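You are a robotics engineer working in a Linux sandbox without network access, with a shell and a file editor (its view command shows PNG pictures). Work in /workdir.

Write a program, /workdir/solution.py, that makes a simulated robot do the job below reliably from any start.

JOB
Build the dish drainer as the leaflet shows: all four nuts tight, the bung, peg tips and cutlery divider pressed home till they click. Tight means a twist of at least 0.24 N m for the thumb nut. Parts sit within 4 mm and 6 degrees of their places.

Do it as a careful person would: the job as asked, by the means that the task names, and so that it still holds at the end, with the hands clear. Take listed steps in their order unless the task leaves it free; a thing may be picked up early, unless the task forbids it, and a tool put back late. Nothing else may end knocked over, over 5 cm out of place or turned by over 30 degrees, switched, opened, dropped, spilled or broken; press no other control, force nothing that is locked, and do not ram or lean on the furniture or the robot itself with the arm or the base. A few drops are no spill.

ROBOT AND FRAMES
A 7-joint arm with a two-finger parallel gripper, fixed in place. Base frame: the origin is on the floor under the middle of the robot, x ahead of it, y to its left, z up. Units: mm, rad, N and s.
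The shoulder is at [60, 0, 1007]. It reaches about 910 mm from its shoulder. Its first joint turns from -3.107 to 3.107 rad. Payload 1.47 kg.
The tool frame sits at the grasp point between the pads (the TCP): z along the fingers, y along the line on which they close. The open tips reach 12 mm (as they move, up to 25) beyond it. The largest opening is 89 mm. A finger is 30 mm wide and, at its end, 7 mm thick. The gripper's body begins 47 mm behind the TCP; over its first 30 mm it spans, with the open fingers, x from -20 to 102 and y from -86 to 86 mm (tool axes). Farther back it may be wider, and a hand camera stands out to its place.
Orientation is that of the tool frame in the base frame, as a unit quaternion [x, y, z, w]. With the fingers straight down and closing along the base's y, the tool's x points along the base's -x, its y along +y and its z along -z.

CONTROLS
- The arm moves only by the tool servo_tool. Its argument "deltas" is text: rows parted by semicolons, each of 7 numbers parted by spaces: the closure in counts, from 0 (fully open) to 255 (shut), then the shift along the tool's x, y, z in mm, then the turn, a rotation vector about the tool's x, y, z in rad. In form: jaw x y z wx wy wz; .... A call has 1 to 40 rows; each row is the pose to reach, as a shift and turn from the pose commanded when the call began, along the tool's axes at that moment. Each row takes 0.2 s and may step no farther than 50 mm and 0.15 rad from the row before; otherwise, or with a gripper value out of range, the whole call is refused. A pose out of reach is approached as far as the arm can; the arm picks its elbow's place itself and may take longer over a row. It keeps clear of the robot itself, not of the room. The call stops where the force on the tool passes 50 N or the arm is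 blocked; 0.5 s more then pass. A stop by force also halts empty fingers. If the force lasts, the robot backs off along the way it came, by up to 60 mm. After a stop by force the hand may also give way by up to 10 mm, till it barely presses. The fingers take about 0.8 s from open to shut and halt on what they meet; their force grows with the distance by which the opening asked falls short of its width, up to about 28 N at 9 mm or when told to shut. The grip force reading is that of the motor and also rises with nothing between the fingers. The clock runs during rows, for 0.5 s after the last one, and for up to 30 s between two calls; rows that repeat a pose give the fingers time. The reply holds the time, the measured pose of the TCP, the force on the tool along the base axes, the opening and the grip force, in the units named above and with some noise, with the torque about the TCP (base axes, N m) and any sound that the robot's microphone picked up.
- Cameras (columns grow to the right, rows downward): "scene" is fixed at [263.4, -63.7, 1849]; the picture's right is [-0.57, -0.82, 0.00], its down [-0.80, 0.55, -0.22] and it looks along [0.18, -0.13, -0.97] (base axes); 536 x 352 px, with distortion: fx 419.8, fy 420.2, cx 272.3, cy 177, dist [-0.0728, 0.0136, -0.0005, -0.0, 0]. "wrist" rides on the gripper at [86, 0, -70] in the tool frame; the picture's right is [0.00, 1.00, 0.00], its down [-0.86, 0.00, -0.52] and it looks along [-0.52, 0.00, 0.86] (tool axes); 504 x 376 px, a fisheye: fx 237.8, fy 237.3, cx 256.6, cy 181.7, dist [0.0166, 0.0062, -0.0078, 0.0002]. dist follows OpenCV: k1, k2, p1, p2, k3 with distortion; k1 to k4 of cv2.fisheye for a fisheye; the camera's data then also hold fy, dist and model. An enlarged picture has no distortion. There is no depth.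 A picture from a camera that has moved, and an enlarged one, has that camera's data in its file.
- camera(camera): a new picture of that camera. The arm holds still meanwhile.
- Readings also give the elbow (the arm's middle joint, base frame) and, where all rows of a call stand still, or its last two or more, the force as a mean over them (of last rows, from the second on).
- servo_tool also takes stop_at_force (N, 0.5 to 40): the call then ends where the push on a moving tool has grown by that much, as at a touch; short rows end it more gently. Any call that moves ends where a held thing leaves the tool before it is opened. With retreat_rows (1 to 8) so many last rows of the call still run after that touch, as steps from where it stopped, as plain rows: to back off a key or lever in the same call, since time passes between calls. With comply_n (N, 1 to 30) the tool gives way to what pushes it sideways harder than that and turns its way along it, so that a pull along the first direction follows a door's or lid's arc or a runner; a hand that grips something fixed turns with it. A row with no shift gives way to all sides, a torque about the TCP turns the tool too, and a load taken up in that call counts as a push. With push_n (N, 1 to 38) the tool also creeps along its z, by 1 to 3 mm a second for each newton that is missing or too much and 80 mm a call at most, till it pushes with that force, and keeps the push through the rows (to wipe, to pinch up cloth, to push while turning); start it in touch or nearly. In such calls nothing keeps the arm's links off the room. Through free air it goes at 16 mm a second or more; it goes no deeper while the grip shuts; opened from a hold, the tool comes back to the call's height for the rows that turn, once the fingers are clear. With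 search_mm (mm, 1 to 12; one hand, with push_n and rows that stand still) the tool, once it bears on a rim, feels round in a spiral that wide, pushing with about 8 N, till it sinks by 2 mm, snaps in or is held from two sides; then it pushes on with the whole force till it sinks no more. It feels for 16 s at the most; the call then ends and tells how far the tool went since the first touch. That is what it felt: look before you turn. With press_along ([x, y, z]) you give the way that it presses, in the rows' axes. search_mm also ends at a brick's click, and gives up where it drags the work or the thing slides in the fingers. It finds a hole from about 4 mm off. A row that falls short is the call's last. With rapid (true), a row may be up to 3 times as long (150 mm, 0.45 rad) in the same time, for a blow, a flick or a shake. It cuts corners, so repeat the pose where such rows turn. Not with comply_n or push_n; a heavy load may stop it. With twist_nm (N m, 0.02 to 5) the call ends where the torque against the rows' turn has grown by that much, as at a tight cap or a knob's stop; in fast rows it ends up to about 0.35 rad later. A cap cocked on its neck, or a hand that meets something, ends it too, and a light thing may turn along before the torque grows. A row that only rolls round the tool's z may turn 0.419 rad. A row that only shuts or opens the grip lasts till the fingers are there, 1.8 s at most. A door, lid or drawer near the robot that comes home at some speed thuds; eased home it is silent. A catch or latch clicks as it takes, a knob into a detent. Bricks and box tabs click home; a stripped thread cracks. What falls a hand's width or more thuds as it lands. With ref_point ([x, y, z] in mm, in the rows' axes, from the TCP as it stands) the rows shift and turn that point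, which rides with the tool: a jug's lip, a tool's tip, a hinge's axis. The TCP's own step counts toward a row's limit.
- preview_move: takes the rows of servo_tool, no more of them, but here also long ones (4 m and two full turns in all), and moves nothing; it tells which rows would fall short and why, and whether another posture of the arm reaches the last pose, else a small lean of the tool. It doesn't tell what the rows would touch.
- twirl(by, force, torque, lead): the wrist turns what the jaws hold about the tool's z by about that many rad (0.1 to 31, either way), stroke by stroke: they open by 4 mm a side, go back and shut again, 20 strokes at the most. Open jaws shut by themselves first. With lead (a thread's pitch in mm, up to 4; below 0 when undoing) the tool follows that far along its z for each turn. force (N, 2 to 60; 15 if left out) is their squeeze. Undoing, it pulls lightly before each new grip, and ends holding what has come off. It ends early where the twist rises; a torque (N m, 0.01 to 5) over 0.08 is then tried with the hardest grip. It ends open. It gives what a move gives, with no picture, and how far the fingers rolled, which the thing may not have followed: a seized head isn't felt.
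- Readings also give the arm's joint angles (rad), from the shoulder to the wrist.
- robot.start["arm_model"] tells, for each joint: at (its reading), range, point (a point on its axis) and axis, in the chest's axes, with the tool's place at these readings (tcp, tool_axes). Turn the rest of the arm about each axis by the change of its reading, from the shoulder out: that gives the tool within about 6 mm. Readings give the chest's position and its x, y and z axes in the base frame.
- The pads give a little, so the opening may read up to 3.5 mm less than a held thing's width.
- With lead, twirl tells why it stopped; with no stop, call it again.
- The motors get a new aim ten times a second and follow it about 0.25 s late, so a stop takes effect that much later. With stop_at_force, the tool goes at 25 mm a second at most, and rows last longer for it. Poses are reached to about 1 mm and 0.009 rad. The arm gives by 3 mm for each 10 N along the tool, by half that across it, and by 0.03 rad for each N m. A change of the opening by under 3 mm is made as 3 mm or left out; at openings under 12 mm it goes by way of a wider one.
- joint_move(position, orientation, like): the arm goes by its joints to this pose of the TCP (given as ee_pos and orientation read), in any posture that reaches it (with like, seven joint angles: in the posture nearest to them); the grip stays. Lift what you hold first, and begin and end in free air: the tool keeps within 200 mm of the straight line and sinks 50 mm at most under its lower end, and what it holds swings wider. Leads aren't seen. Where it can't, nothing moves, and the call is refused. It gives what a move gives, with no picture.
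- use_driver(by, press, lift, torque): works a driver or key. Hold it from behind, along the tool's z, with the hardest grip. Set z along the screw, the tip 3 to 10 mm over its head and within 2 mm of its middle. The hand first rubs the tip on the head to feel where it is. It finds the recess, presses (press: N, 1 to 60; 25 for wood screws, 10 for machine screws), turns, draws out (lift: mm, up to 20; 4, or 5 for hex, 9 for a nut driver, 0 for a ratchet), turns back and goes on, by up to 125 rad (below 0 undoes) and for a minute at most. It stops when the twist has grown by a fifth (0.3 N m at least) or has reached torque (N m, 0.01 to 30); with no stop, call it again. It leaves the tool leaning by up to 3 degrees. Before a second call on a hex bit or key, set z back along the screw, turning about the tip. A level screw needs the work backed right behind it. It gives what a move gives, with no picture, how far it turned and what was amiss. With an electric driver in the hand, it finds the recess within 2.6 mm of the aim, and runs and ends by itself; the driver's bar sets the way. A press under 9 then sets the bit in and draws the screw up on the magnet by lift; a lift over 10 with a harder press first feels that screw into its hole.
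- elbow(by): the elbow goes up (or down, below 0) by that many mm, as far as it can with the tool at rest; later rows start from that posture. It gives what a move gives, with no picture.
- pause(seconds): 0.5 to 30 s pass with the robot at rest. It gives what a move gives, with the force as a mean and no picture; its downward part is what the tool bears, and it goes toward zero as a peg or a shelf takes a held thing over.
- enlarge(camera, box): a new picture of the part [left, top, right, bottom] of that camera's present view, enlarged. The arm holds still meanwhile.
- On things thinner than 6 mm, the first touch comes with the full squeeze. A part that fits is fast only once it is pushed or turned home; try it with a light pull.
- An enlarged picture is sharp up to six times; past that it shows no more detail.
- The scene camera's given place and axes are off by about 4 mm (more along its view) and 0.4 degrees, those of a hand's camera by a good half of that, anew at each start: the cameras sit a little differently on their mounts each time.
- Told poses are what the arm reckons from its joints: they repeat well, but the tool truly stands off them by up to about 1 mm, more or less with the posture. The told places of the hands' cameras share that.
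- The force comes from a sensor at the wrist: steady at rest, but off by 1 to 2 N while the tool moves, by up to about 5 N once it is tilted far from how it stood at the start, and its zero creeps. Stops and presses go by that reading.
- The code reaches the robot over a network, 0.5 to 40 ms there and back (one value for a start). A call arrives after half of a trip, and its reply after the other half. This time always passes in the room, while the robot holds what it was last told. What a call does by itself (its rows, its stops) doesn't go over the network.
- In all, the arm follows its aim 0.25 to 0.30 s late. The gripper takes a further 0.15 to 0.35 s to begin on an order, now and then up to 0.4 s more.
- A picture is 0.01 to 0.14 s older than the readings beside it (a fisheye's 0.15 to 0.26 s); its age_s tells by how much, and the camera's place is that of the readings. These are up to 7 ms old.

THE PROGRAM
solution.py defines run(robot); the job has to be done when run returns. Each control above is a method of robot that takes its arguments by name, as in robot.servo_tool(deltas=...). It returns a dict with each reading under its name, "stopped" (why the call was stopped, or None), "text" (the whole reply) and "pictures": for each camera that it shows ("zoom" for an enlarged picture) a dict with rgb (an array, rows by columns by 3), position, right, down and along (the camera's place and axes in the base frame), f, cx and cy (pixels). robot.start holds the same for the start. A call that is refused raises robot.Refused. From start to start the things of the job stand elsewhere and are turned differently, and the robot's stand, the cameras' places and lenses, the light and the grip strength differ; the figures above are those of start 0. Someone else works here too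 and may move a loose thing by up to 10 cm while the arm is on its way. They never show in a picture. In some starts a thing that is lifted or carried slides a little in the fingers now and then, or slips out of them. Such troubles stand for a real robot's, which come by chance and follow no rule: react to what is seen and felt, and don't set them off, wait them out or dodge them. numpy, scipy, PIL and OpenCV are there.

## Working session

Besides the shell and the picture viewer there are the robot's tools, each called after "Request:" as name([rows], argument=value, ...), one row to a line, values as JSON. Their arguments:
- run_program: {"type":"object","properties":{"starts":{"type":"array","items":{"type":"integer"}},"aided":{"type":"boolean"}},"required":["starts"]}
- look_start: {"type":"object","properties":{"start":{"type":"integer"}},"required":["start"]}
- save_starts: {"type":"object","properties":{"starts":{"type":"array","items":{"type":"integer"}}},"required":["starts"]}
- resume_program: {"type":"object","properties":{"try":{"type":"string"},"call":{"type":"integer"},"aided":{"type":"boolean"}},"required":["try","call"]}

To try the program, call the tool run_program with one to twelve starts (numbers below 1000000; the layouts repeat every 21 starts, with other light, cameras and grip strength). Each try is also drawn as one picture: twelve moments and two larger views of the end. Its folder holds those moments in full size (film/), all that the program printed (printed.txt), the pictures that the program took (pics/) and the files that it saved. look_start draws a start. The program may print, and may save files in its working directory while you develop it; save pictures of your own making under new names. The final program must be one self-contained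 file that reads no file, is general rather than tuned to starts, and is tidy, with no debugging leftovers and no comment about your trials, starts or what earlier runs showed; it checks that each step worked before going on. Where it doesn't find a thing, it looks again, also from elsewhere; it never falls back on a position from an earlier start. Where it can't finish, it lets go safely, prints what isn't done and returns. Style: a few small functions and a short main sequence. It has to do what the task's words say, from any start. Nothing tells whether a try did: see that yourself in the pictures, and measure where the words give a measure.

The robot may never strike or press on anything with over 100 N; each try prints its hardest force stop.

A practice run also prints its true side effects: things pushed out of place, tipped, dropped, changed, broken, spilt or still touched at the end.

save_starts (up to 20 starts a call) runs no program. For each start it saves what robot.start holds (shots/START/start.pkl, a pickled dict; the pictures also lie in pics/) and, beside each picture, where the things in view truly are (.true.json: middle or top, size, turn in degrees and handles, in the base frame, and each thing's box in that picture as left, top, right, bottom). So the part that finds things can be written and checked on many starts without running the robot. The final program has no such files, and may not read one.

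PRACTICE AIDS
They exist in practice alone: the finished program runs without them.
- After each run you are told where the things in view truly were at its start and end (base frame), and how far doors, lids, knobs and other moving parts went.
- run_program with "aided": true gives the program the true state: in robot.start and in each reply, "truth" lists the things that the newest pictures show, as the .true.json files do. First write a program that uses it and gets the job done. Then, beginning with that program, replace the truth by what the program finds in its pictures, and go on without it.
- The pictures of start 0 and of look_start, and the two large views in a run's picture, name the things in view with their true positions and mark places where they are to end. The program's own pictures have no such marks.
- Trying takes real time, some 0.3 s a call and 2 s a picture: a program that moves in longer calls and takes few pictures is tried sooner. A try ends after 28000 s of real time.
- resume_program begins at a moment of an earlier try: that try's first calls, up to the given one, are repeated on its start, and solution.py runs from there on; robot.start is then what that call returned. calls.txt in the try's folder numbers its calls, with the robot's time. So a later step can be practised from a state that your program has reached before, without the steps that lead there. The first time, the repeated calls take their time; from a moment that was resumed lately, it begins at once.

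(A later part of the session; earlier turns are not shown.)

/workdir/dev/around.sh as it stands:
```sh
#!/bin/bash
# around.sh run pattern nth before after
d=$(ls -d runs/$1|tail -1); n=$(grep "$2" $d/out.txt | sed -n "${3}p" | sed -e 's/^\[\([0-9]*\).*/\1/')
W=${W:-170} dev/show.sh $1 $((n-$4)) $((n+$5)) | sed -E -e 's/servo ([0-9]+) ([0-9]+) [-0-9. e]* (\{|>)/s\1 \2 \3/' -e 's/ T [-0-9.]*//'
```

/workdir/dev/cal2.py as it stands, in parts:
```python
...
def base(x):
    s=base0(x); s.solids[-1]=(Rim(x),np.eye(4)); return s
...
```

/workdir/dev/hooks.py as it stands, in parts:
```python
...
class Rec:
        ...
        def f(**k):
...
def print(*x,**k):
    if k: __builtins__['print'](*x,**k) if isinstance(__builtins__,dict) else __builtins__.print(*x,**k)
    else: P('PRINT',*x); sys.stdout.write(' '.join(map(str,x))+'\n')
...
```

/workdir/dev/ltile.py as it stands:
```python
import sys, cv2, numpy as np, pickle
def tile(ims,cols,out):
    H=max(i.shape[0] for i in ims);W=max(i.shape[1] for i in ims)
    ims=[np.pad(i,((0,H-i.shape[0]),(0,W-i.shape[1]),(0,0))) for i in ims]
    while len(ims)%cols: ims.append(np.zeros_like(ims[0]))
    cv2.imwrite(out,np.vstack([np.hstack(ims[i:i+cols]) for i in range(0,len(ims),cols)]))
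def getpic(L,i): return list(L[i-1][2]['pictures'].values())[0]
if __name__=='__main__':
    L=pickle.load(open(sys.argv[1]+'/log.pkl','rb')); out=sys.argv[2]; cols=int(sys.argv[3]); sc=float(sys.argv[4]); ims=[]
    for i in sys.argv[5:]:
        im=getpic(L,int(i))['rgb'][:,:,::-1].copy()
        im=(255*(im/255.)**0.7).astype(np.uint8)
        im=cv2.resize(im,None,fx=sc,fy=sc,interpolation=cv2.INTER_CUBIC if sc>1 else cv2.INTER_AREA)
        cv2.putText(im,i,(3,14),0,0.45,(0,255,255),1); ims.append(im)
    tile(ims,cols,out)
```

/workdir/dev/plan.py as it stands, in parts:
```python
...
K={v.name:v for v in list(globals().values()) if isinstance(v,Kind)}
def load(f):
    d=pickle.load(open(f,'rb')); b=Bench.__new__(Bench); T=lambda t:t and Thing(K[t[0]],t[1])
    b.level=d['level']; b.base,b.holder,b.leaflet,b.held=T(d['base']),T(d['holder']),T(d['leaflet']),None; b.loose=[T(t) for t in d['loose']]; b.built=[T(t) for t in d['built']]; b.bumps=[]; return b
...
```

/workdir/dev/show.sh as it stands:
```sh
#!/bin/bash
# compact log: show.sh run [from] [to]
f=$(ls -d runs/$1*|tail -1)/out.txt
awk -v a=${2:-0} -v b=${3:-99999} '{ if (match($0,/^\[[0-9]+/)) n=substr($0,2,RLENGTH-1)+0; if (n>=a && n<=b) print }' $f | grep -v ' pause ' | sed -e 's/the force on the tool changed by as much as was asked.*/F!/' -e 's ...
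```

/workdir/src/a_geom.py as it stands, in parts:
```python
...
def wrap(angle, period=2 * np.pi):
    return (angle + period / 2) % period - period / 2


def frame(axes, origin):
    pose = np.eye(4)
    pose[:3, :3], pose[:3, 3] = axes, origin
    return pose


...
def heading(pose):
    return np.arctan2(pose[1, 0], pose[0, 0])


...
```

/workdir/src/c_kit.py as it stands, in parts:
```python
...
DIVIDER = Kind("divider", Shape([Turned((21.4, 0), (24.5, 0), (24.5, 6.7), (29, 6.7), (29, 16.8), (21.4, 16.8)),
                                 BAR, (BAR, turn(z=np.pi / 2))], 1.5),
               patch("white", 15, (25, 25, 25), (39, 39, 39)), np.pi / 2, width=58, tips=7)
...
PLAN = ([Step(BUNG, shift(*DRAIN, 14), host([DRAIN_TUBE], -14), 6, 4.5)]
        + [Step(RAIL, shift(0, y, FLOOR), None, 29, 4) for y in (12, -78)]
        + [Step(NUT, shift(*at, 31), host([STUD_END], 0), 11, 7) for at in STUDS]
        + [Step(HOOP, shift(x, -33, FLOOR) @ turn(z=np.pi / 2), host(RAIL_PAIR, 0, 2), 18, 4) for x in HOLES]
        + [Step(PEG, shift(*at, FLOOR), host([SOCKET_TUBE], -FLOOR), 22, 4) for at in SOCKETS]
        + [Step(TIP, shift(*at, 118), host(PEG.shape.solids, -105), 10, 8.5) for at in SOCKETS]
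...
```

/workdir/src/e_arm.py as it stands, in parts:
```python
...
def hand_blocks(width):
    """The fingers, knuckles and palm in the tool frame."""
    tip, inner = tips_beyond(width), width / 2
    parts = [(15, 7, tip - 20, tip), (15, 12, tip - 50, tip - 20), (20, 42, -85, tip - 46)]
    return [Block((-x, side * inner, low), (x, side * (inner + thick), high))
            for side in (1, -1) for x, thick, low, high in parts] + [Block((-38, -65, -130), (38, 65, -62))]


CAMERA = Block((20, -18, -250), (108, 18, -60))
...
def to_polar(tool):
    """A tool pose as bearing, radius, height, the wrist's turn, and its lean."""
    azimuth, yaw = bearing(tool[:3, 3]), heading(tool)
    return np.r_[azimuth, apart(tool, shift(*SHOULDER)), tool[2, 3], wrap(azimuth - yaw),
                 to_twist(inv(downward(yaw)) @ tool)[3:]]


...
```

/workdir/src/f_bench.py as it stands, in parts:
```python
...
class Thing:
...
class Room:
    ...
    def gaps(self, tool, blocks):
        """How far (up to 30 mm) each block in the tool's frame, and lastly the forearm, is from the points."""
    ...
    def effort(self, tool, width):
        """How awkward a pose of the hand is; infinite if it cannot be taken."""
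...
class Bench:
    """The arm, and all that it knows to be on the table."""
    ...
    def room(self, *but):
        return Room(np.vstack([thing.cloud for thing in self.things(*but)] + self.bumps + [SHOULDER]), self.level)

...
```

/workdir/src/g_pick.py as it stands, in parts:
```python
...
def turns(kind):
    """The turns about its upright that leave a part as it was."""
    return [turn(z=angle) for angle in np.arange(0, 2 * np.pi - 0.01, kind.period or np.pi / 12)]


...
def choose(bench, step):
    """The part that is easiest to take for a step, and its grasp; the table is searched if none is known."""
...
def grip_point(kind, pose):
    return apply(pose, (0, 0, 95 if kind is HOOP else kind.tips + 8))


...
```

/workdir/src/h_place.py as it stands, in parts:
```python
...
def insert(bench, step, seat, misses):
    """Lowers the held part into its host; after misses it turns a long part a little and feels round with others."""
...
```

View /tmp/t.png

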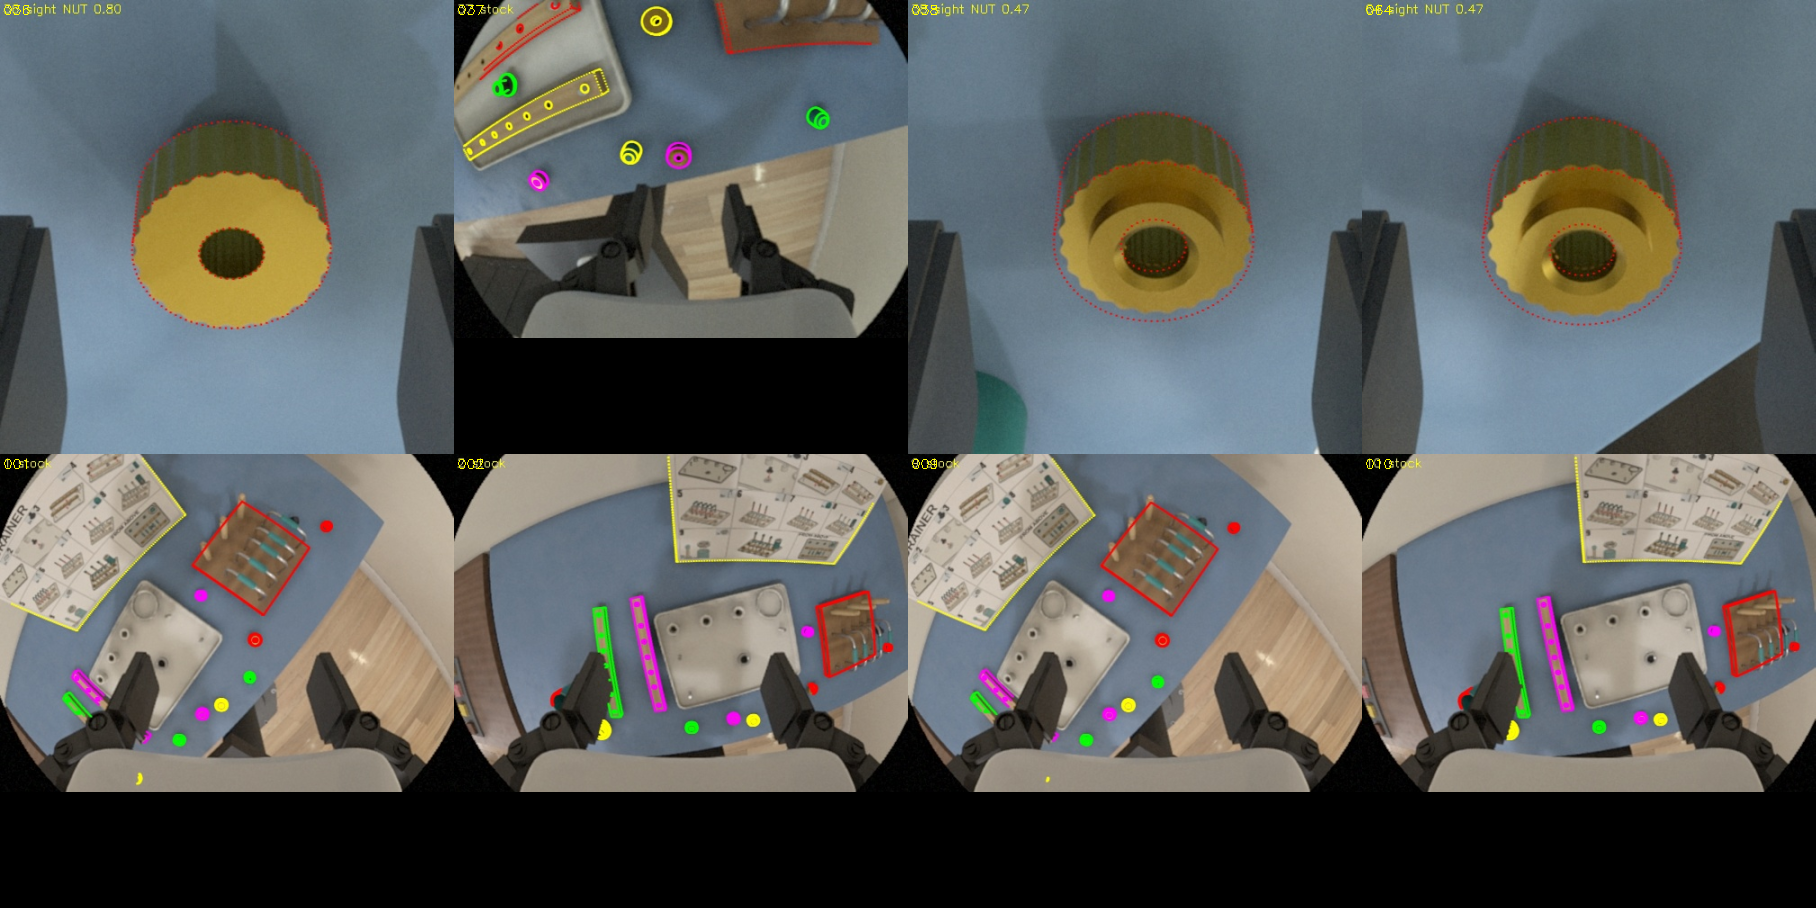

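```bash
cd /workdir; W=190 dev/show.sh 022_start17 712 738 | grep -v '^\S* \S* *servo'; W=190 dev/show.sh 022_start11 682 749 | grep -v '^\S* \S* *servo' | tail -32 | grep -v sight_fix
```

```text
[714 976]    fit sight DIVIDER [178] 0.88 at [376.   198.67 739.9 ] d [ 0.15 -0.01 -0.  ] [ 0.   -0.   -0.28] 0.1s
[723 988]    fit sight_fixture BASE [179] 0.60 at [ 452.21 -186.1   740.28] d [-0.26 -0.26  0.38] [ 0.01  0.1  -0.08] 0.2s
[726 990]    fit sight_held DIVIDER [180] 0.71 at [ 529.21 -290.76  873.04] d [-0.22 -0.39  0.05] [-0.01 -0.05  0.22] 0.1s
[726 990]    fit sight_held DIVIDER [181] 0.72 at [ 529.23 -290.77  873.07] d [-0.19 -0.39  0.07] [-0.02 -0.06  0.25] 0.1s
[726 990]    fit sight_held DIVIDER [182] 0.72 at [ 529.23 -290.77  873.07] d [-0.19 -0.4   0.07] [-0.02 -0.07  0.23] 0.3s
[727 990]    fit sight_seat ? [183] 0.88 at [ 529.11 -289.56  846.2 ] d [-0.59  0.74 -0.  ] [ 0. -0.  0.] 0.1s
[727 990] PRINT trying again: the divider has swung in the fingers
[731 993]    fit sight_fixture BASE [184] 0.60 at [ 452.07 -186.11  740.49] d [-0.14 -0.01  0.59] [ 0.01  0.09 -0.01] 0.2s
[734 995]    fit sight_held DIVIDER [185] 0.72 at [ 529.41 -290.88  873.05] d [ 0.   -0.02  0.  ] [ 0.03 -0.03  0.02] 0.1s
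[734 995]    fit sight_held DIVIDER [186] 0.72 at [ 529.4  -290.87  873.03] d [-0.01 -0.02 -0.01] [ 0.04 -0.01  0.  ] 0.1s
[734 995]    fit sight_held DIVIDER [187] 0.72 at [ 529.43 -290.89  873.06] d [ 0.02 -0.03  0.02] [ 0.01 -0.05  0.04] 0.3s
[735 995]    fit sight_seat ? [188] 0.88 at [ 529.29 -289.93  846.2 ] d [-0.25  0.39 -0.  ] [ 0. -0.  0.] 0.1s
[735 995] PRINT trying again: the divider has swung in the fingers
[704 991]    fit sight_held DIVIDER [177] 0.75 at [ 572.75 -223.38  872.67] d [-0.31 -0.01  0.05] [0.01 0.18 0.14] 0.1s
[704 991]    fit sight_held DIVIDER [178] 0.74 at [ 572.89 -223.55  872.87] d [-0.17 -0.18  0.24] [-0.12  0.06  0.15] 0.1s
[704 991]    fit sight_held DIVIDER [179] 0.75 at [ 572.76 -223.39  872.69] d [-0.3  -0.02  0.06] [0.   0.17 0.13] 0.3s
[705 991]    fit sight_seat ? [180] 0.92 at [ 572.32 -223.46  846.3 ] d [-0.51 -0.26 -0.  ] [ 0. -0. -0.] 0.1s
[705 991] PRINT trying again: the divider has swung in the fingers
[712 997]    fit sight_held DIVIDER [182] 0.74 at [ 571.04 -223.01  873.19] d [-0.   -0.03  0.02] [-0.03  0.01  0.05] 0.1s
[712 997]    fit sight_held DIVIDER [183] 0.74 at [ 571.03 -223.    873.18] d [-0.02 -0.02  0.  ] [-0.02  0.03  0.04] 0.1s
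[712 997]    fit sight_held DIVIDER [184] 0.74 at [ 571.04 -223.01  873.19] d [-0.   -0.03  0.02] [-0.03  0.02  0.04] 0.3s
[713 997]    fit sight_seat ? [185] 0.93 at [ 572.37 -223.46  846.3 ] d [ 1.41 -0.74  0.  ] [ 0. -0. -0.] 0.1s
[713 997] PRINT trying again: the divider has swung in the fingers
[720 1002]    fit sight_held DIVIDER [187] 0.74 at [ 572.49 -223.61  873.2 ] d [0.05 0.   0.01] [-0.01 -0.02 -0.05] 0.1s
[720 1002]    fit sight_held DIVIDER [188] 0.74 at [ 572.47 -223.58  873.17] d [ 0.03  0.03 -0.02] [ 0.01 -0.   -0.04] 0.1s
[720 1002]    fit sight_held DIVIDER [189] 0.74 at [ 572.5  -223.61  873.2 ] d [ 0.06 -0.    0.01] [-0.01 -0.03 -0.04] 0.2s
[721 1002]    fit sight_seat ? [190] 0.92 at [ 572.4  -223.46  846.3 ] d [-0.26 -0.07 -0.  ] [ 0. -0.  0.] 0.1s
[721 1002] PRINT trying again: the divider has swung in the fingers
[728 1008]    fit sight_held DIVIDER [192] 0.74 at [ 572.   -223.54  873.28] d [ 0.01 -0.03 -0.02] [-0.02  0.    0.04] 0.1s
[728 1008]    fit sight_held DIVIDER [193] 0.74 at [ 571.98 -223.52  873.25] d [-0.01 -0.01 -0.05] [0.   0.01 0.02] 0.1s
[728 1008]    fit sight_held DIVIDER [194] 0.74 at [ 572.   -223.53  873.27] d [ 0.01 -0.03 -0.03] [-0.01 -0.    0.03] 0.3s
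[729 1008]    fit sight_seat ? [195] 0.93 at [ 572.35 -223.37  846.3 ] d [-0.19 -0.04 -0.  ] [ 0. -0.  0.] 0.1s
[729 1008] PRINT trying again: the divider has swung in the fingers
[736 1014]    fit sight_held DIVIDER [197] 0.72 at [ 570.95 -222.69  873.23] d [ 0.13 -0.03 -0.05] [-0.01 -0.11  0.01] 0.1s
[736 1014]    fit sight_held DIVIDER [198] 0.73 at [ 570.87 -222.6   873.12] d [ 0.05  0.05 -0.15] [ 0.06 -0.04 -0.01] 0.1s
[736 1014]    fit sight_held DIVIDER [199] 0.72 at [ 570.95 -222.68  873.22] d [ 0.13 -0.03 -0.06] [ 0.   -0.11  0.01] 0.2s
[737 1014]    fit sight_seat ? [200] 0.94 at [ 572.3  -223.24  846.3 ] d [ 1.55 -0.89 -0.  ] [ 0. -0. -0.] 0.1s
[739 1017]    inserted divider [ 0.55 -0.55  1.13] [-0.25 -0.11 -0.19]
[747 1025]    fit inspect DIVIDER [201] 0.79 at [ 571.72 -222.57  846.36] d [-0.58  0.67  0.06] [-0.15 -0.35  0.1 ] 0.2s
[749 1028] end
```

```bash
cd /workdir; W=200 dev/show.sh 022_start7 96 150 | sed -E -e 's/servo ([0-9]+) ([0-9]+) [-0-9. e]* (\{|>)/s\1 \2 \3/' | grep -v 'sight_held\|chose' | head -70
```

```text
[96 141]    s1 255 > 261.5 491.9 768.0 F 0.0 -0.4 0.1 T 0.01 w 24.1
[97 142]    s3 255 > 261.6 492.1 792.1 F 0.1 -0.2 -0.9 T -0.01 w 24.1
[98 144]    s3 255 > 261.6 491.5 909.9 F 0.1 -0.3 -0.9 T -0.01 w 24.1
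[99 147]    s15 255 > 361.1 306.2 831.4 F 0.3 -0.3 -0.9 T -0.01 w 24.1
[101 148]    fit sight_fixture BASE [26] 0.79 at [413.75 363.75 739.42] d [-0.02  0.   -0.28] [-0.07  0.07 -0.01] 0.2s
[102 149]    s1 255 > 360.6 306.8 830.5 F 0.0 0.0 -0.7 T 0.0 w 24.1
[105 152]    s1 255 > 361.1 305.8 813.7 F 0.0 0.0 -1.3 T -0.01 w 24.1
[106 152]    s1 255 > 361.1 307.6 813.9 F 0.0 -0.1 -0.9 T -0.01 w 24.1
[107 154]    s4 255 {'stop_at_force': 6} > 361.7 307.6 809.7 F -0.1 -0.6 0.4 T 0.0 w 24.1 stopped in row 4: F!
[108 155]    s4 255 {'stop_at_force': 12} > 361.1 306.9 820.0 F 0.0 -0.2 -0.9 T -0.01 w 24.1
[108 155] PRINT trying again: the rail did not go in
[109 156]    s3 255 > 360.0 307.0 909.4 F -0.1 -0.3 -1.1 T -0.02 w 24.1
[110 158]    s4 255 > 360.5 306.1 831.0 F 0.0 -0.2 -1.0 T -0.01 w 24.1
[112 159]    fit sight_fixture BASE [30] 0.80 at [414.02 363.79 739.37] d [ 0.27  0.04 -0.33] [-0.06  0.07  0.  ] 0.2s
[113 160]    s1 255 > 360.4 305.9 830.0 F -0.1 -0.1 -0.8 T 0.0 w 24.1
[116 162]    s1 255 > 360.4 306.2 813.3 F -0.2 -0.3 -1.1 T -0.01 w 24.1
[117 163]    s1 255 > 361.6 306.0 814.3 F 0.1 -0.2 -0.9 T 0.0 w 24.1
[118 164]    s5 255 {'stop_at_force': 6} > 362.3 306.6 806.8 F 0.1 -0.8 1.3 T 0.01 w 24.1
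[119 166]    s5 255 {'stop_at_force': 12} > 362.0 306.7 819.5 F -0.2 -0.1 -0.8 T -0.01 w 24.1
[119 166] PRINT trying again: the rail did not go in
[120 167]    s3 255 > 361.6 306.2 909.6 F -0.2 -0.2 -0.9 T -0.01 w 24.1
[121 169]    s4 255 > 360.9 306.6 832.0 F -0.2 0.0 -0.7 T -0.01 w 24.1
[123 170]    fit sight_fixture BASE [34] 0.79 at [413.84 363.69 739.51] d [-0.19 -0.1  -0.19] [-0.06  0.07  0.  ] 0.2s
[124 171]    s1 255 > 360.8 306.1 830.5 F 0.1 -0.1 -0.8 T 0.0 w 24.1
[127 173]    s1 255 > 360.1 306.8 813.7 F -0.2 -0.6 -0.7 T 0.0 w 24.1
[128 174]    s1 255 > 361.4 306.5 813.7 F -0.1 -0.2 -0.6 T -0.01 w 24.1
[129 175]    s5 255 {'stop_at_force': 6} > 361.6 307.0 807.2 F 0.5 0.7 1.2 T 0.01 w 24.1
[130 177]    s5 255 {'stop_at_force': 12} > 361.7 306.7 819.5 F -0.2 -0.3 -0.9 T 0.0 w 24.1
[130 177] PRINT trying again: the rail did not go in
[131 178]    s3 255 > 361.2 306.3 909.9 F -0.1 -0.3 -0.7 T 0.0 w 24.1
[132 179]    s4 255 > 360.8 306.9 832.2 F 0.2 -0.3 -0.4 T -0.01 w 24.1
[134 180]    fit sight_fixture BASE [38] 0.81 at [414.05 363.77 739.54] d [ 0.21  0.09 -0.16] [-0.07  0.08 -0.  ] 0.2s
[135 181]    s1 255 > 360.6 307.1 830.4 F 0.0 -0.2 -0.6 T -0.01 w 24.1
[138 184]    s1 255 > 360.7 306.5 814.2 F 0.0 -0.1 -0.7 T -0.01 w 24.1
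[139 184]    s1 255 > 361.9 306.2 814.0 F -0.1 -0.1 -0.7 T -0.01 w 24.1
[140 186]    s4 255 {'stop_at_force': 6} > 362.6 306.6 806.9 F 0.4 -0.5 1.2 T -0.02 w 24.1
[141 187]    s5 255 {'stop_at_force': 12} > 362.2 306.7 819.2 F 0.0 -0.2 -0.9 T 0.0 w 24.1
[141 187] PRINT trying again: the rail did not go in
[142 189]    s3 255 > 361.7 305.9 910.0 F -0.1 -0.4 -1.0 T -0.01 w 24.1
[143 192]    s16 255 > 261.2 491.4 797.4 F -0.1 -0.1 -0.8 T 0.0 w 24.1
[146 195]    s1 255 > 261.5 491.6 790.2 F -0.3 -0.1 -0.7 T -0.01 w 24.1
[147 198]    s16 255 {'stop_at_force': 5} > 261.2 492.5 767.9 F -0.1 0.0 -0.3 T -0.01 w 24.1 stopped in row 14: F!
[148 199]    s1 163 > 261.3 491.9 768.0 F 0.0 -0.1 0.0 T -0.01 w 32.5
[149 200]    s3 163 > 261.5 491.7 800.4 F 0.1 -0.1 -0.2 T 0.0 w 32.5
[150 202]    s3 163 > 261.2 491.5 889.6 F -0.1 0.0 -0.1 T -0.01 w 32.5
```

```bash
cd /workdir; ls runs/022_start7; sed -n 105,108p runs/022_start7/calls.txt | cut -c1-600; grep -h 'inserted' runs/022_*/out.txt | awk '{print $4}' | sort | uniq -c; grep -h 'inserted rail' runs/022_*/out.txt | cut -c1-100
```

```text
calls.txt
film
film.png
fits
out.txt
pics
printed.txt
solution.py
state_185.pkl
state_241.pkl
state_308.pkl
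state_31.pkl
state_366.pkl
state_423.pkl
state_450.pkl
state_477.pkl
state_516.pkl
state_542.pkl
state_569.pkl
state_596.pkl
state_60.pkl
state_622.pkl
state_648.pkl
state_677.pkl
state_706.pkl
state_737.pkl
state_762.pkl
state_86.pkl
105 151.5 s servo_tool
106 152.3 s servo_tool
107 153.9 s servo_tool
108 155.3 s servo_tool
     11 bung
     10 cup
      9 divider
     50 hoop
     43 nut
     30 peg
     22 rail
     30 tip
[93 142]    inserted rail [ 0.67 -0.35 -0.23] [-0.03  0.12 -0.57]
[129 186]    inserted rail [-0.09 -0.42 -0.32] [ 0.15 -0.06  0.11]
[79 124]    inserted rail [ 0.44  0.21 -0.18] [ 0.17 -0.06 -0.18]
[105 162]    inserted rail [0.19 0.33 0.1 ] [-0.    0.11 -0.14]
[83 137]    inserted rail [-0.29  0.46 -0.27] [ 0.07 -0.09 -0.1 ]
[108 176]    inserted rail [ 0.03  0.41 -0.3 ] [-0.07  0.11 -0.12]
[81 129]    inserted rail [ 0.38 -0.06 -0.42] [-0.04 -0.15  0.14]
[106 160]    inserted rail [ 0.51  0.63 -0.14] [ 0.17 -0.18 -0.09]
[78 122]    inserted rail [-0.37 -0.39 -0.27] [-0.22 -0.03  0.09]
[105 155]    inserted rail [ 0.03 -0.05  0.18] [-0.01 -0.18  0.22]
[79 118]    inserted rail [-0.44  0.14 -0.15] [-0.24 -0.09 -0.12]
[107 152]    inserted rail [ 0.44  0.26 -0.32] [0.06 0.07 0.1 ]
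[78 118]    inserted rail [0.45 0.08 0.91] [ 0.03 -0.43 -0.07]
[115 163]    inserted rail [ 0.21 -0.3  -0.8 ] [-0.26  0.08 -0.1 ]
[84 129]    inserted rail [-0.46 -0.27  0.11] [ 0.04  0.1  -0.15]
[110 163]    inserted rail [-0.09 -0.37 -0.08] [-0.   -0.11  0.15]
[78 117]    inserted rail [ 0.17  0.05 -0.07] [-0.1  -0.04  0.24]
[105 150]    inserted rail [-0.22  0.28  0.13] [ 0.11 -0.03 -0.3 ]
[82 125]    inserted rail [ 0.3  -0.    0.21] [-0.23 -0.06  0.31]
[181 237]    inserted rail [ 0.28 -0.5   0.04] [-0.12  0.09 -0.02]
[82 131]    inserted rail [1.05 0.26 1.73] [ 0.25 -0.35 -0.09]
[108 164]    inserted rail [ 0.6   0.11 -0.03] [ 0.2  -0.11  0.12]
```

```bash
cd /workdir; for spec in "1 hoop 1" "1 hoop 2" "1 hoop 3" "5 hoop 1" "7 hoop 1" "2 nut 1" "19 nut 1" "17 nut 1" "17 nut 2" "1 rail 1" "1 rail 2" "20 rail 1"; do set -- $spec; echo "== $spec"; W=150 dev/around.sh 022_start$1 "the $2 did not go in" $3 5 0 | grep -v 'PRINT\|sight_held' | cut -c1-130; done
```

```text
== 1 hoop 1
[461 653]    s3 199 > 564.9 -428.7 879.2 F 0.0 1.0 -0.1 w 19.6
[463 654]    fit sight HOOP [97] 0.79 at [ 566.59 -427.66  743.9 ] d [ 0.34  0.56 -0.  ] [6.11 0.05 0.01] 0.4s
[464 655]    s1 199 > 562.1 -436.8 875.0 F 0.1 0.8 0.3 w 19.6
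[465 656]    s1 199 > 563.4 -437.0 874.4 F -0.1 1.0 0.2 w 19.6
[466 658]    s7 199 {'stop_at_force': 8} > 562.7 -437.2 839.5 F -0.1 0.7 0.5 w 19.6
== 1 hoop 2
[472 666]    fit sight_fixture BASE [98] 0.77 at [485.91 -30.33 740.69] d [-0.39 -0.29  0.79] [-0.03  0.01  0.01] 0.3s
[473 668]    s4 255 > 453.3 -66.5 887.1 F 0.0 0.9 0.5 w 11.5
[476 669]    fit sight_seat ? [102] 0.74 at [453.49 -66.2  752.9 ] d [ 0.61  0.1  -0.  ] [ 0.   -0.    0.09] 0.1s
[477 672]    s1 255 > 454.1 -65.8 870.9 F 0.2 1.4 0.2 w 11.5
== 1 hoop 3
[483 680]    s1 199 > 454.4 -65.5 910.1 F 0.1 1.0 0.8 w 19.6
[484 684]    s12 199 > 553.9 -460.2 905.2 F -0.3 1.5 0.5 w 19.6
[486 685]    fit sight_fixture HOLDER [104] 0.91 at [ 603.53 -405.9   741.16] d [-0.3  -0.22  1.26] [-0.03  0.04  0.04] 0.1s
[486 685]    stock gone [] lack [] [105] 0.2s
[486 685]    chose hoop [ 551. -461.  744.] polar [673.83  -0.33  -0.    -0.  ] at [ 0.  0. 97.] 0.3s
[487 687]    s1 199 > 553.7 -460.2 909.6 F 0.2 1.1 0.3 w 19.6
[488 689]    s3 199 > 552.0 -461.0 879.7 F 0.0 0.7 0.4 w 19.6
== 5 hoop 1
[374 536]    fit sight_seat ? [70] 0.71 at [463.16 332.4  752.8 ] d [ 0.4   0.22 -0.  ] [ 0.   -0.    0.16] 0.1s
[375 540]    s1 255 > 463.3 331.8 871.8 F 0.7 0.3 -0.8 w 12.2
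[376 541]    s1 255 > 462.9 332.8 872.1 F 0.3 0.1 -0.6 w 12.2
[377 543]    s15 255 {'stop_at_force': 6} > 462.4 332.8 864.8 F 0.1 -0.1 -0.3 w 12.2 stopped in row 7: F!
[378 544]    s5 255 {'stop_at_force': 12} > 463.5 332.8 878.5 F 0.4 0.3 -0.5 w 12.2
== 7 hoop 1
[497 688]    fit sight_seat ? [113] 0.76 at [391.76 338.5  752.7 ] d [0.54 0.07 0.  ] [-0.    0.    0.17] 0.1s
[498 692]    s1 255 > 391.4 339.4 873.9 F 0.0 -0.3 -0.6 w 11.5
[499 693]    s1 255 > 391.6 339.4 873.8 F -0.2 -0.1 -0.6 w 11.5
[500 695]    s16 255 {'stop_at_force': 6} > 392.1 339.7 869.6 F -0.2 -0.1 0.8 w 12.0 stopped in row 6: F!
[501 696]    s4 255 {'stop_at_force': 12} > 391.5 339.2 880.0 F -0.2 -0.3 -0.8 w 11.5
== 2 nut 1
[129 186]    s1 255 > 320.4 -245.3 768.6 F 0.3 0.0 0.1 w 25.2
[130 188]    s3 255 > 320.3 -245.6 793.2 F -0.2 -0.2 -0.4 w 25.2
[131 189]    s3 255 > 320.2 -245.2 909.6 F -0.3 -0.1 0.1 w 22.8 heard: thud
[132 190]    s13 255 > 327.5 -239.5 910.4 F 0.2 -0.4 0.0 w 0.0 stopped in row 1: the held thing left the
[133 191]    chose nut [ 320. -245.  740.] polar [357.34  -0.49   0.     0.  ] at [ 0.  0. 28.] 3.0s
[134 195]    s2 135 > 319.9 -245.0 890.3 F 0.0 -0.3 0.2 w 42.0
== 19 nut 1
[128 186]    fit sight_seat ? [37] 0.91 at [500.04  90.01 770.9 ] d [ 0.25 -0.06 -0.  ] [0. 0. 0.] 0.1s
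[129 187]    s1 255 > 499.7 89.5 814.7 F 0.0 -0.5 0.0 w 25.2
[130 188]    s1 255 > 501.0 90.4 814.7 F 0.3 -0.6 -0.7 w 25.2
[131 190]    s12 255 {'stop_at_force': 6} > 501.2 89.8 808.3 F 0.3 -0.4 0.0 w 25.2 stopped in row 6: F!
[132 191]    s5 255 {'stop_at_force': 12} > 501.1 90.1 821.3 F 0.3 -0.6 -0.5 w 25.2
== 17 nut 1
[130 188]    fit sight_seat ? [37] 0.84 at [463.56 -65.61 770.9 ] d [ 0.08 -0.16  0.  ] [ 0. -0. -0.] 0.1s
[131 189]    s1 255 > 464.6 -65.2 815.9 F -0.4 0.3 -0.3 w 25.3
[132 191]    s12 255 {'stop_at_force': 6} > 464.4 -65.2 808.2 F -0.4 0.4 -0.2 w 25.3 stopped in row 6: F!
[133 193]    s5 255 {'stop_at_force': 12} > 464.6 -65.5 821.6 F 0.1 0.3 -0.5 w 25.3
== 17 nut 2
[258 367]    fit sight_seat ? [58] 0.83 at [372.63 -67.34 770.9 ] d [-0.03  0.11  0.  ] [ 0.  0. -0.] 0.1s
[259 369]    s1 255 > 372.7 -66.6 814.4 F -0.2 0.4 -0.6 w 25.6
[260 370]    s12 255 {'stop_at_force': 6} > 372.9 -66.8 808.2 F 0.4 0.3 -0.3 w 25.6 stopped in row 5: F!
[261 372]    s5 255 {'stop_at_force': 12} > 373.1 -67.2 821.2 F -0.2 0.2 -0.9 w 25.6
== 1 rail 1
[77 118]    s5 255 {'stop_at_force': 6} > 499.8 -30.4 806.8 F 0.3 -0.1 -0.6 w 23.9
[78 122]    s17 255 {'stop_at_force': 6} > 499.8 -30.8 781.8 F -0.8 -0.3 1.1 w 23.9 stopped in row 16: F!
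[78 122]    inserted rail [-0.37 -0.39 -0.27] [-0.22 -0.03  0.09]
[79 123]    s1 163 > 499.4 -30.2 781.8 F 0.1 -0.3 0.1 w 31.7
[80 124]    s3 163 > 499.5 -29.9 813.9 F 0.6 0.0 0.3 w 31.7
[82 125]    fit inspect RAIL [23] 0.88 at [499.89 -29.9  752.41] d [ 0.28  0.16 -0.49] [ 0.36 -0.03  0.01] 0.1s
[82 125] STATE step 2 rail
[82 125]    chose rail [532. 279. 740.] polar [548.42   0.72   0.     0.  ] at [-0. -0. 28.] 0.2s
== 1 rail 2
[114 173]    s5 135 > 426.7 -273.6 790.5 F 0.3 -0.5 0.1 w 41.6
[116 174]    fit sight NUT [32] 0.81 at [ 425.7  -274.62  739.9 ] d [-0.28 -0.25 -0.  ] [-0. -0.  0.] 0.1s
[117 175]    s1 135 > 425.9 -274.6 786.5 F 0.5 -0.4 0.2 w 41.6
[118 176]    s4 135 {'stop_at_force': 8} > 426.4 -274.1 768.6 F 0.3 -0.4 0.5 w 41.6
[119 177]    s1 255 > 426.3 -274.0 768.5 F 0.3 -0.3 0.5 w 25.2
== 20 rail 1
[100 146]    s1 255 > 395.5 -4.7 829.8 F 0.0 -0.1 -0.6 w 24.1
[103 148]    s1 255 > 395.0 -4.3 813.6 F -0.1 -0.2 -0.6 w 24.1
[104 150]    s4 255 {'stop_at_force': 6} > 396.5 -4.4 806.7 F 0.0 0.4 1.1 w 24.1
[105 151]    s5 255 {'stop_at_force': 12} > 396.2 -4.5 820.2 F 0.1 0.0 -0.9 w 24.1
```

```bash
cd /workdir; sed -i 's#^f=.*#f=runs/$1/out.txt; [ -f $f ] || f=$(ls -d runs/$1*|tail -1)/out.txt#' dev/show.sh; W=150 dev/show.sh 022_start7 96 182 | grep 'sight_held\|PRINT\|inserted' | awk 'NR%1==0' | awk '/sight_held/{k++; if(k%3!=1) next} {print}'; echo; W=170 dev/show.sh 022_start1 72 93 | awk '/sight_held/{k++; if(k%3!=1) next} {print}' | sed -E -e 's/servo ([0-9]+) ([0-9]+) [-0-9. e]* (\{|>)/s\1 \2 \3/'
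```

```text
[104 150]    fit sight_held RAIL [27] 0.70 at [360.83 306.17 801.76] d [-0.04 -0.15 -0.04] [ 0.07  0.03 -0.04] 0.1s
[108 155] PRINT trying again: the rail did not go in
[115 161]    fit sight_held RAIL [31] 0.69 at [361.09 305.53 801.79] d [ 0.16 -0.01 -0.07] [-0.05 -0.05 -0.2 ] 0.1s
[119 166] PRINT trying again: the rail did not go in
[126 172]    fit sight_held RAIL [35] 0.70 at [361.18 305.66 801.7 ] d [-0.01  0.03  0.01] [-0.01  1.27 -0.13] 0.1s
[130 177] PRINT trying again: the rail did not go in
[137 182]    fit sight_held RAIL [39] 0.70 at [361.28 306.36 801.8 ] d [-0.03  0.07 -0.02] [-0.01 -0.95 -0.13] 0.1s
[141 187] PRINT trying again: the rail did not go in
[145 194]    fit sight_held RAIL [42] 0.76 at [261.74 491.9  769.7 ] d [-0.11 -0.13  0.12] [0.01 1.01 0.14] 0.1s
[167 220]    fit sight_held RAIL [48] 0.69 at [361.92 305.91 801.33] d [ 0.05 -0.18 -0.07] [0.06 0.14 0.08] 0.1s
[171 225] PRINT trying again: the rail did not go in
[178 230]    fit sight_held RAIL [52] 0.69 at [360.75 305.51 801.24] d [-0.03  0.11  0.02] [-0.03  0.18  0.06] 0.1s
[181 237]    inserted rail [ 0.28 -0.5   0.04] [-0.12  0.09 -0.02]

[72 112]    s3 255 > 324.5 509.2 910.7 F 0.2 0.2 -0.7 T 0.0 w 24.0
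[73 116]    s16 255 > 436.4 313.9 832.0 F 0.0 0.2 -0.6 T 0.0 w 24.0
[75 117]    fit sight_fixture BASE [19] 0.77 at [427.86 306.83 740.2 ] d [ 0.18  0.29 -0.3 ] [-0.03 -0.04 -0.01] 0.2s
[76 118]    s1 255 > 437.0 314.2 830.3 F 0.1 0.2 -0.9 T 0.01 w 24.0
[78 119]    fit sight_held RAIL [20] 0.85 at [437.1  314.69 802.24] d [ 0.26  0.3  -0.06] [ 0.19 -0.17  0.08] 0.1s
[79 120]    s1 255 > 436.3 314.3 814.5 F 0.1 0.1 -0.7 T 0.0 w 24.0
[80 121]    s1 255 > 438.0 312.7 814.7 F -0.1 0.2 -0.6 T 0.0 w 24.0
[81 122]    s4 255 {'stop_at_force': 6} > 438.8 313.3 809.9 F 0.1 0.2 0.3 T 0.03 w 24.0 stopped in row 4: F!
[82 124]    s4 255 {'stop_at_force': 12} > 438.4 312.8 820.7 F 0.1 0.5 -0.9 T -0.01 w 24.0
[82 124] PRINT trying again: the rail did not go in
[83 125]    s3 255 > 437.4 313.0 910.5 F 0.1 0.2 -0.8 T -0.01 w 24.0
[84 132]    s29 255 > 436.3 314.3 832.7 F -0.1 0.4 -0.6 T 0.0 w 24.0
[86 133]    fit sight_fixture BASE [23] 0.75 at [427.28 306.61 740.49] d [-0.58 -0.22 -0.01] [0.08 0.12 0.04] 0.2s
[87 134]    s1 255 > 436.5 314.4 830.9 F 0.0 0.5 -0.6 T 0.0 w 24.0
[89 135]    fit sight_held RAIL [24] 0.82 at [435.88 314.03 802.97] d [-0.34  0.24  0.13] [0.07 0.13 0.09] 0.1s
[90 136]    s1 255 > 436.7 314.1 814.0 F 0.0 0.3 -0.7 T -0.01 w 24.0
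[91 137]    s1 255 > 437.9 313.6 814.1 F 0.1 0.4 -0.5 T 0.0 w 24.0
[92 138]    s5 255 {'stop_at_force': 6} > 437.4 313.8 805.8 F -0.2 0.4 -0.8 T 0.04 w 24.0
[93 142]    s17 255 {'stop_at_force': 6} > 437.5 313.5 781.0 F -0.6 -0.2 1.2 T 0.11 w 24.0 stopped in row 16: F!
[93 142]    inserted rail [ 0.67 -0.35 -0.23] [-0.03  0.12 -0.57]
```

```bash
cd /workdir; for spec in "1 hoop 1" "1 hoop 2" "1 hoop 3" ; do set -- $spec; echo "== $spec"; W=150 dev/around.sh 022_start$1 "the $2 did not go in" $3 5 0 | awk '/sight_held/{k++; if(k%3!=1) next} {print}' | grep -v 'PRINT' | cut -c1-130; done; grep -h 'inserted hoop' runs/022_*/out.txt | sed -e 's/.*hoop//' | tr -d '[]' | awk '{for(i=1;i<=6;i++){s[i]+=$i;q[i]+=$i*$i}} END{for(i=1;i<=6;i++) printf "%.2f±%.2f  ", s[i]/NR, sqrt(q[i]/NR-(s[i]/NR)^2); print NR}'
```

```text
== 1 hoop 1
[462 663]    fit sight_held HOOP [95] 0.63 at [399.1  287.79 791.53] d [-0.97  1.49  0.04] [ 1.08 -0.06 -1.03] 0.1s
[463 663]    fit sight_seat ? [98] 0.76 at [400.55 285.78 753.5 ] d [ 0.24 -0.18 -0.  ] [ 0.   -0.   -0.07] 0.1s
[464 667]    s1 255 > 401.1 286.3 872.1 F -0.1 0.7 -0.1 w 12.0
[465 669]    s16 255 {'stop_at_force': 6} > 400.7 286.4 865.1 F -0.3 0.5 1.2 w 12.0 stopped in row 7: F!
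[466 671]    s5 255 {'stop_at_force': 12} > 401.2 286.5 878.0 F 0.2 0.6 0.1 w 12.0
== 1 hoop 2
[473 677]    fit sight_held HOOP [100] 0.64 at [400.08 286.22 791.7 ] d [-0.25  0.01  0.08] [ 0.14  0.08 -0.04] 0.1s
[474 677]    fit sight_seat ? [103] 0.76 at [400.79 285.58 753.5 ] d [ 1.01 -0.36 -0.  ] [ 0.   -0.   -0.06] 0.1s
[475 681]    s1 255 > 400.8 285.7 872.1 F 0.1 0.6 0.2 w 12.0
[476 683]    s16 255 {'stop_at_force': 6} > 401.2 286.0 864.8 F -0.1 0.5 1.2 w 12.0 stopped in row 7: F!
[477 684]    s5 255 {'stop_at_force': 12} > 401.3 285.8 878.1 F 0.0 0.5 0.1 w 12.0
== 1 hoop 3
[484 690]    fit sight_held HOOP [105] 0.62 at [399.06 286.81 791.67] d [-0.42  0.69  0.07] [ 0.64 -0.03  0.52] 0.1s
[485 690]    fit sight_seat ? [108] 0.75 at [400.64 285.54 753.5 ] d [ 0.56 -0.51 -0.  ] [ 0.   -0.   -0.15] 0.1s
[486 694]    s1 255 > 400.5 286.3 872.2 F 0.0 0.4 0.3 w 12.0
[487 696]    s16 255 {'stop_at_force': 6} > 400.6 286.0 864.9 F -0.1 0.4 1.2 w 12.0 stopped in row 7: F!
[488 698]    s5 255 {'stop_at_force': 12} > 401.0 286.2 877.6 F 0.2 0.5 -0.1 w 12.0
0.21±0.36  -0.26±0.51  -0.13±0.17  -0.06±0.15  -0.02±0.12  -0.06±0.19  50
```

```bash
cd /workdir; cat dev/base.py | head -40; cat > dev/yaw.py <<'E'
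import sys,re,glob,pickle
sys.path.insert(0,'dev')
from base import *
for kind in ('RAIL','HOOP'):
  rows=[]
  for d in sorted(glob.glob('runs/022_*')):
    last=None
    for l in open(d+'/out.txt'):
        m=re.search(r'fit sight_held %s \[(\d+)\] ([\d.]+)'%kind,l)
        if m:
            if last is None or int(m[1])>last+2: last=int(m[1])
        m=re.search(r'inserted %s \[(.*)\] \[(.*)\]'%kind.lower(),l)
        if m:
            v,n,exp,pose,rd=pickle.load(open(d+'/fits/%03d.pkl'%last,'rb'))
            tool=frame(Rotation.from_quat(rd['orientation']).as_matrix(),rd['ee_pos'])
            hy=np.degrees(wrap(heading(pose)-heading(tool),np.pi)); he=np.degrees(wrap(heading(exp)-heading(tool),np.pi))
            e=[float(x) for x in m[2].split()]; t=[float(x) for x in m[1].split()]
            gy=grip_point(globals()[kind],inv(tool)@pose)[1]
            rows.append((he,hy,e[2],e[2]-hy,gy,t[0],t[1]))
            if kind=='RAIL': print(d[5:],np.round(rows[-1],2))
  rows=np.array(rows); print(kind,rows.mean(0).round(2),rows.std(0).round(2))
E
python3 dev/yaw.py
```

```text
import pickle,sys,glob,json,time
for _f in sorted(glob.glob('/workdir/src/*.py')): exec(compile(open(_f).read(),_f,'exec'))
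sys.path.insert(0,'/workdir/dev')
from ltile import tile,getpic
np.set_printoptions(precision=2,suppress=True,linewidth=170)
def overlay(view,items,sc=1,gam=0.7,text=''):
    im=(255*(view.rgb[:,:,::-1]/255.)**gam).astype(np.uint8)
    im=cv2.resize(im,None,fx=sc,fy=sc,interpolation=cv2.INTER_CUBIC)
    for k,(sh,po) in enumerate(items):
        p,w,_=seen_outline(view,sh,po)
        for u in (view.project(apply(po,p))+.5)*sc-.5:
            cv2.circle(im,(int(u[0]*16),int(u[1]*16)),8,[(0,0,255),(0,255,255),(255,0,255),(0,255,0)][k%4],-1,cv2.LINE_AA,4)
    cv2.putText(im,text,(3,14),0,0.45,(0,255,255),1)
    return im
def loadfit(path,dc=0):
    vs,name,expected,pose,last=pickle.load(open(path,'rb')); tool=frame(Rotation.from_quat(last['orientation']).as_matrix(),last['ee_pos']); out=[]
    for d in vs:
        v=View(dict(rgb=d['rgb'],f=1,cx=0,cy=0),d['pose'],[(b,tool) for b in hand_blocks(last['grip_width'])]); v.focal,v.centre,v.lens=d['focal'],d['centre']+(dc if d['lens'] is not None else 0),d['lens']; out.append(v)
    return out,globals().get(name),expected,pose,tool
def residuals(v,shape,pose,span=3):
    o=[]
    for k,so in enumerate(shape.solids):
        sub=Shape([so],shape.step); p,w,_=seen_outline(v.behind(shape.placed(pose)),sub,pose)
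        if len(p)<10: continue
        q=refine([v.behind(shape.placed(pose))],sub,pose,pose,np.array([3,3,0,0,0,0]),pose) ; o.append((k,len(p),(inv(pose)@q)[:2,3].round(1).tolist()))
    return o
022_start1 [-0.03  0.06 -0.57 -0.63  0.56  0.67 -0.35]
022_start1 [ 0.07  0.01  0.11  0.1   0.36 -0.09 -0.42]
022_start11 [ 0.2   0.17 -0.18 -0.35 -0.06  0.44  0.21]
022_start11 [ 0.17  0.17 -0.14 -0.31  0.01  0.19  0.33]
022_start16 [-0.18 -0.01 -0.1  -0.09  0.25 -0.29  0.46]
022_start16 [-0.01  0.09 -0.12 -0.21  0.26  0.03  0.41]
022_start17 [ 0.14  0.19  0.14 -0.05  0.23  0.38 -0.06]
022_start17 [ 0.04  0.17 -0.09 -0.26  0.33  0.51  0.63]
022_start19 [-0.06  0.04  0.09  0.05  0.02 -0.37 -0.39]
022_start19 [-0.18 -0.03  0.22  0.25  0.02  0.03 -0.05]
022_start2 [ 0.22 -0.05 -0.12 -0.07 -0.15 -0.44  0.14]
022_start2 [-0.02 -0.03  0.1   0.13 -0.19  0.44  0.26]
022_start20 [-0.17  0.14 -0.07 -0.21  0.05  0.45  0.08]
022_start20 [ 0.17  0.15 -0.1  -0.25  0.4   0.21 -0.3 ]
022_start3 [-0.15 -0.11 -0.15 -0.04  0.2  -0.46 -0.27]
022_start3 [-0.13 -0.08  0.15  0.23  0.25 -0.09 -0.37]
022_start5 [0.04 0.03 0.24 0.21 0.01 0.17 0.05]
022_start5 [-0.31 -0.23 -0.3  -0.07  0.12 -0.22  0.28]
022_start7 [-0.02 -0.11  0.31  0.42 -0.1   0.3  -0.  ]
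022_start7 [-0.12 -0.05 -0.02  0.03  0.04  0.28 -0.5 ]
022_start9 [ 0.18  0.13 -0.09 -0.22 -0.01  1.05  0.26]
022_start9 [-0.04  0.04  0.12  0.08  0.2   0.6   0.11]
RAIL [-0.01  0.03 -0.03 -0.06  0.13  0.17  0.02] [0.14 0.11 0.19 0.23 0.19 0.38 0.31]
HOOP [-0.02 -0.18 -0.06  0.11  0.08  0.21 -0.26] [0.27 0.37 0.19 0.39 0.14 0.36 0.51]
```

```bash
cd /workdir; cat dev/plan.py | head -30; cat > dev/st.py <<'E'
from base import *
class FakeArm: pass
def load_state(path):
    d=pickle.load(open(path,'rb')); K={v.name:v for v in list(globals().values()) if isinstance(v,Kind)}
    T=lambda t:t and Thing(K[t[0]],t[1])
    b=Bench.__new__(Bench); b.level=d['level']; b.base,b.holder,b.leaflet,b.held=T(d['base']),T(d['holder']),T(d['leaflet']),None
    b.loose=[T(t) for t in d['loose']]; b.built=[T(t) for t in d['built']]; b.bumps=[]; b.origin=None; b.d=d
    return b
def states(run): return sorted(glob.glob('/workdir/runs/%s/state_*.pkl'%run),key=lambda f:int(f.split('_')[-1][:-4]))
E
cat > /tmp/a.py <<'E'
import sys; sys.path.insert(0,'/workdir/dev')
from st import *
for run in ('022_start17','022_start11','022_start2','022_start3'):
    b=load_state(states(run)[-1]); step=PLAN[-1]; part,grasp=choose(b,step); room=b.room()
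    print(run,to_polar(part.pose@grasp))
    for spin in turns(DIVIDER):
        tool=b.base.pose@step.seat@spin@grasp
        print('  %.2f'%room.effort(tool,65),to_polar(tool)[[1,3,5]],np.degrees(wrap(heading(tool)-heading(b.base.pose))).round(),room.gaps(tool,hand_blocks(65)+[CAMERA]), room.gaps(tool,hand_blocks(58)+[CAMERA])[[0,3]])
E
python3 /tmp/a.py
```

```text
# offline planning of all steps from the first saved state of some runs
exec(open('/workdir/dev/base.py').read())
K={v.name:v for v in list(globals().values()) if isinstance(v,Kind)}
def load(f):
    d=pickle.load(open(f,'rb')); b=Bench.__new__(Bench); T=lambda t:t and Thing(K[t[0]],t[1])
    b.level=d['level']; b.base,b.holder,b.leaflet,b.held=T(d['base']),T(d['holder']),T(d['leaflet']),None; b.loose=[T(t) for t in d['loose']]; b.built=[T(t) for t in d['built']]; b.bumps=[]; return b
def plan(s):
    f=sorted(glob.glob(f'/workdir/runs/{s}/state_*.pkl'),key=lambda n:int(n.split('_')[-1][:-4]))[0]; b=load(f); o=[]
    for step in PLAN:
        parts=[p for p in b.loose if p.kind is step.kind]
        if not parts: o.append(step.kind.name+'?'); continue
        cost,g,part=min((best_grasp(b,p,b.base.pose@step.seat)+(p,) for p in parts),key=first)
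        if g is None: o.append(step.kind.name+'INF')
        else:
            po=to_polar(g@SAME) ; pit=to_twist(inv(downward(heading(g)))@g)[3:]
            x=''+(' p%.2f'%pit[1] if abs(pit[1])>0.05 else '')+(' r%.2f'%pit[0] if abs(pit[0])>0.05 else '')+(' high' if step.kind is HOOP and g[2,3]>104 else '')+(' off' if step.kind is RAIL and abs(g[0,3])>30 else '')
            if x or cost>8: o.append('%s %.0f%s'%(step.kind.name,cost,x))
        b.loose.remove(part); b.built.append(Thing(step.kind,step.seat))
    return s+': '+'; '.join(o)
if __name__=='__main__':
    from multiprocessing import Pool
    for l in Pool(8).map(plan,sys.argv[1:]): print(l)
022_start17 [  0.56 372.62 768.24  -0.47   0.     0.    -0.  ]
  2.23 [552.32   0.21  -0.  ] 45.0 [ 4.25 22.25 30.    5.13 22.44 30.   30.   30.   30.  ] [0.41 1.29]
  2.41 [552.32  -1.36  -0.  ] 135.0 [ 4.76 22.36 30.    4.56 22.32 30.   30.   30.   30.  ] [0.9 0.7]
  inf [552.32  -2.93  -0.  ] -135.0 [ 5.13 22.44 30.    4.25 22.25 30.   30.   30.   30.  ] [1.29 0.41]
  2.47 [552.32   1.78  -0.  ] -45.0 [ 4.56 22.32 30.    4.76 22.36 30.   30.   30.   30.  ] [0.7 0.9]
022_start11 [  0.45 590.25 768.34  -0.22   0.    -0.    -0.  ]
  2.49 [559.1    1.95   0.  ] -45.0 [ 4.61 22.32 30.    4.74 22.35 30.   30.   30.   30.  ] [0.75 0.88]
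  2.26 [559.1    0.38  -0.  ] 45.0 [ 4.79 22.36 30.    4.54 22.31 30.   30.   30.   30.  ] [0.94 0.68]
  2.38 [559.1  -1.2  -0. ] 135.0 [ 4.74 22.35 30.    4.61 22.32 30.   30.   30.   30.  ] [0.88 0.75]
  inf [559.1   -2.77   0.  ] -135.0 [ 4.54 22.31 30.    4.79 22.36 30.   30.   30.   30.  ] [0.68 0.94]
022_start2 [  0.78 411.77 768.24  -0.03   0.    -0.    -0.  ]
  2.25 [607.72   0.29  -0.  ] 45.0 [ 4.4  22.28 30.    4.93 22.39 30.   30.   30.   30.  ] [0.54 1.08]
  2.39 [607.72  -1.28   0.  ] 135.0 [ 4.85 22.38 30.    4.5  22.3  30.   30.   30.   30.  ] [1.   0.64]
  inf [607.72  -2.85   0.  ] -135.0 [ 4.93 22.39 30.    4.4  22.28 30.   30.   30.   30.  ] [1.08 0.54]
  2.48 [607.72   1.86   0.  ] -45.0 [ 4.5  22.3  30.    4.85 22.38 30.   30.   30.   30.  ] [0.64 1.  ]
022_start3 [  1.35 690.58 770.04  -0.58  -0.     0.15   0.  ]
  2.84 [708.31  -0.11   0.15] 90.0 [ 5.18 22.72 30.    5.51 22.78 23.21 30.   30.   30.  ] [1.48 1.67]
  inf [706.58  -1.68   0.15] -180.0 [ 5.42 22.74 30.    5.25 22.73 30.   30.   30.   30.  ] [1.59 1.52]
  inf [705.21   3.03   0.15] -90.0 [ 5.47 22.89 23.39  5.18 22.82 30.   30.   30.   30.  ] [1.85 1.61]
  4.61 [706.94   1.45   0.15] -0.0 [ 5.27 22.86 30.    5.41 22.86 30.   30.   30.   30.  ] [1.66 1.77]
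```

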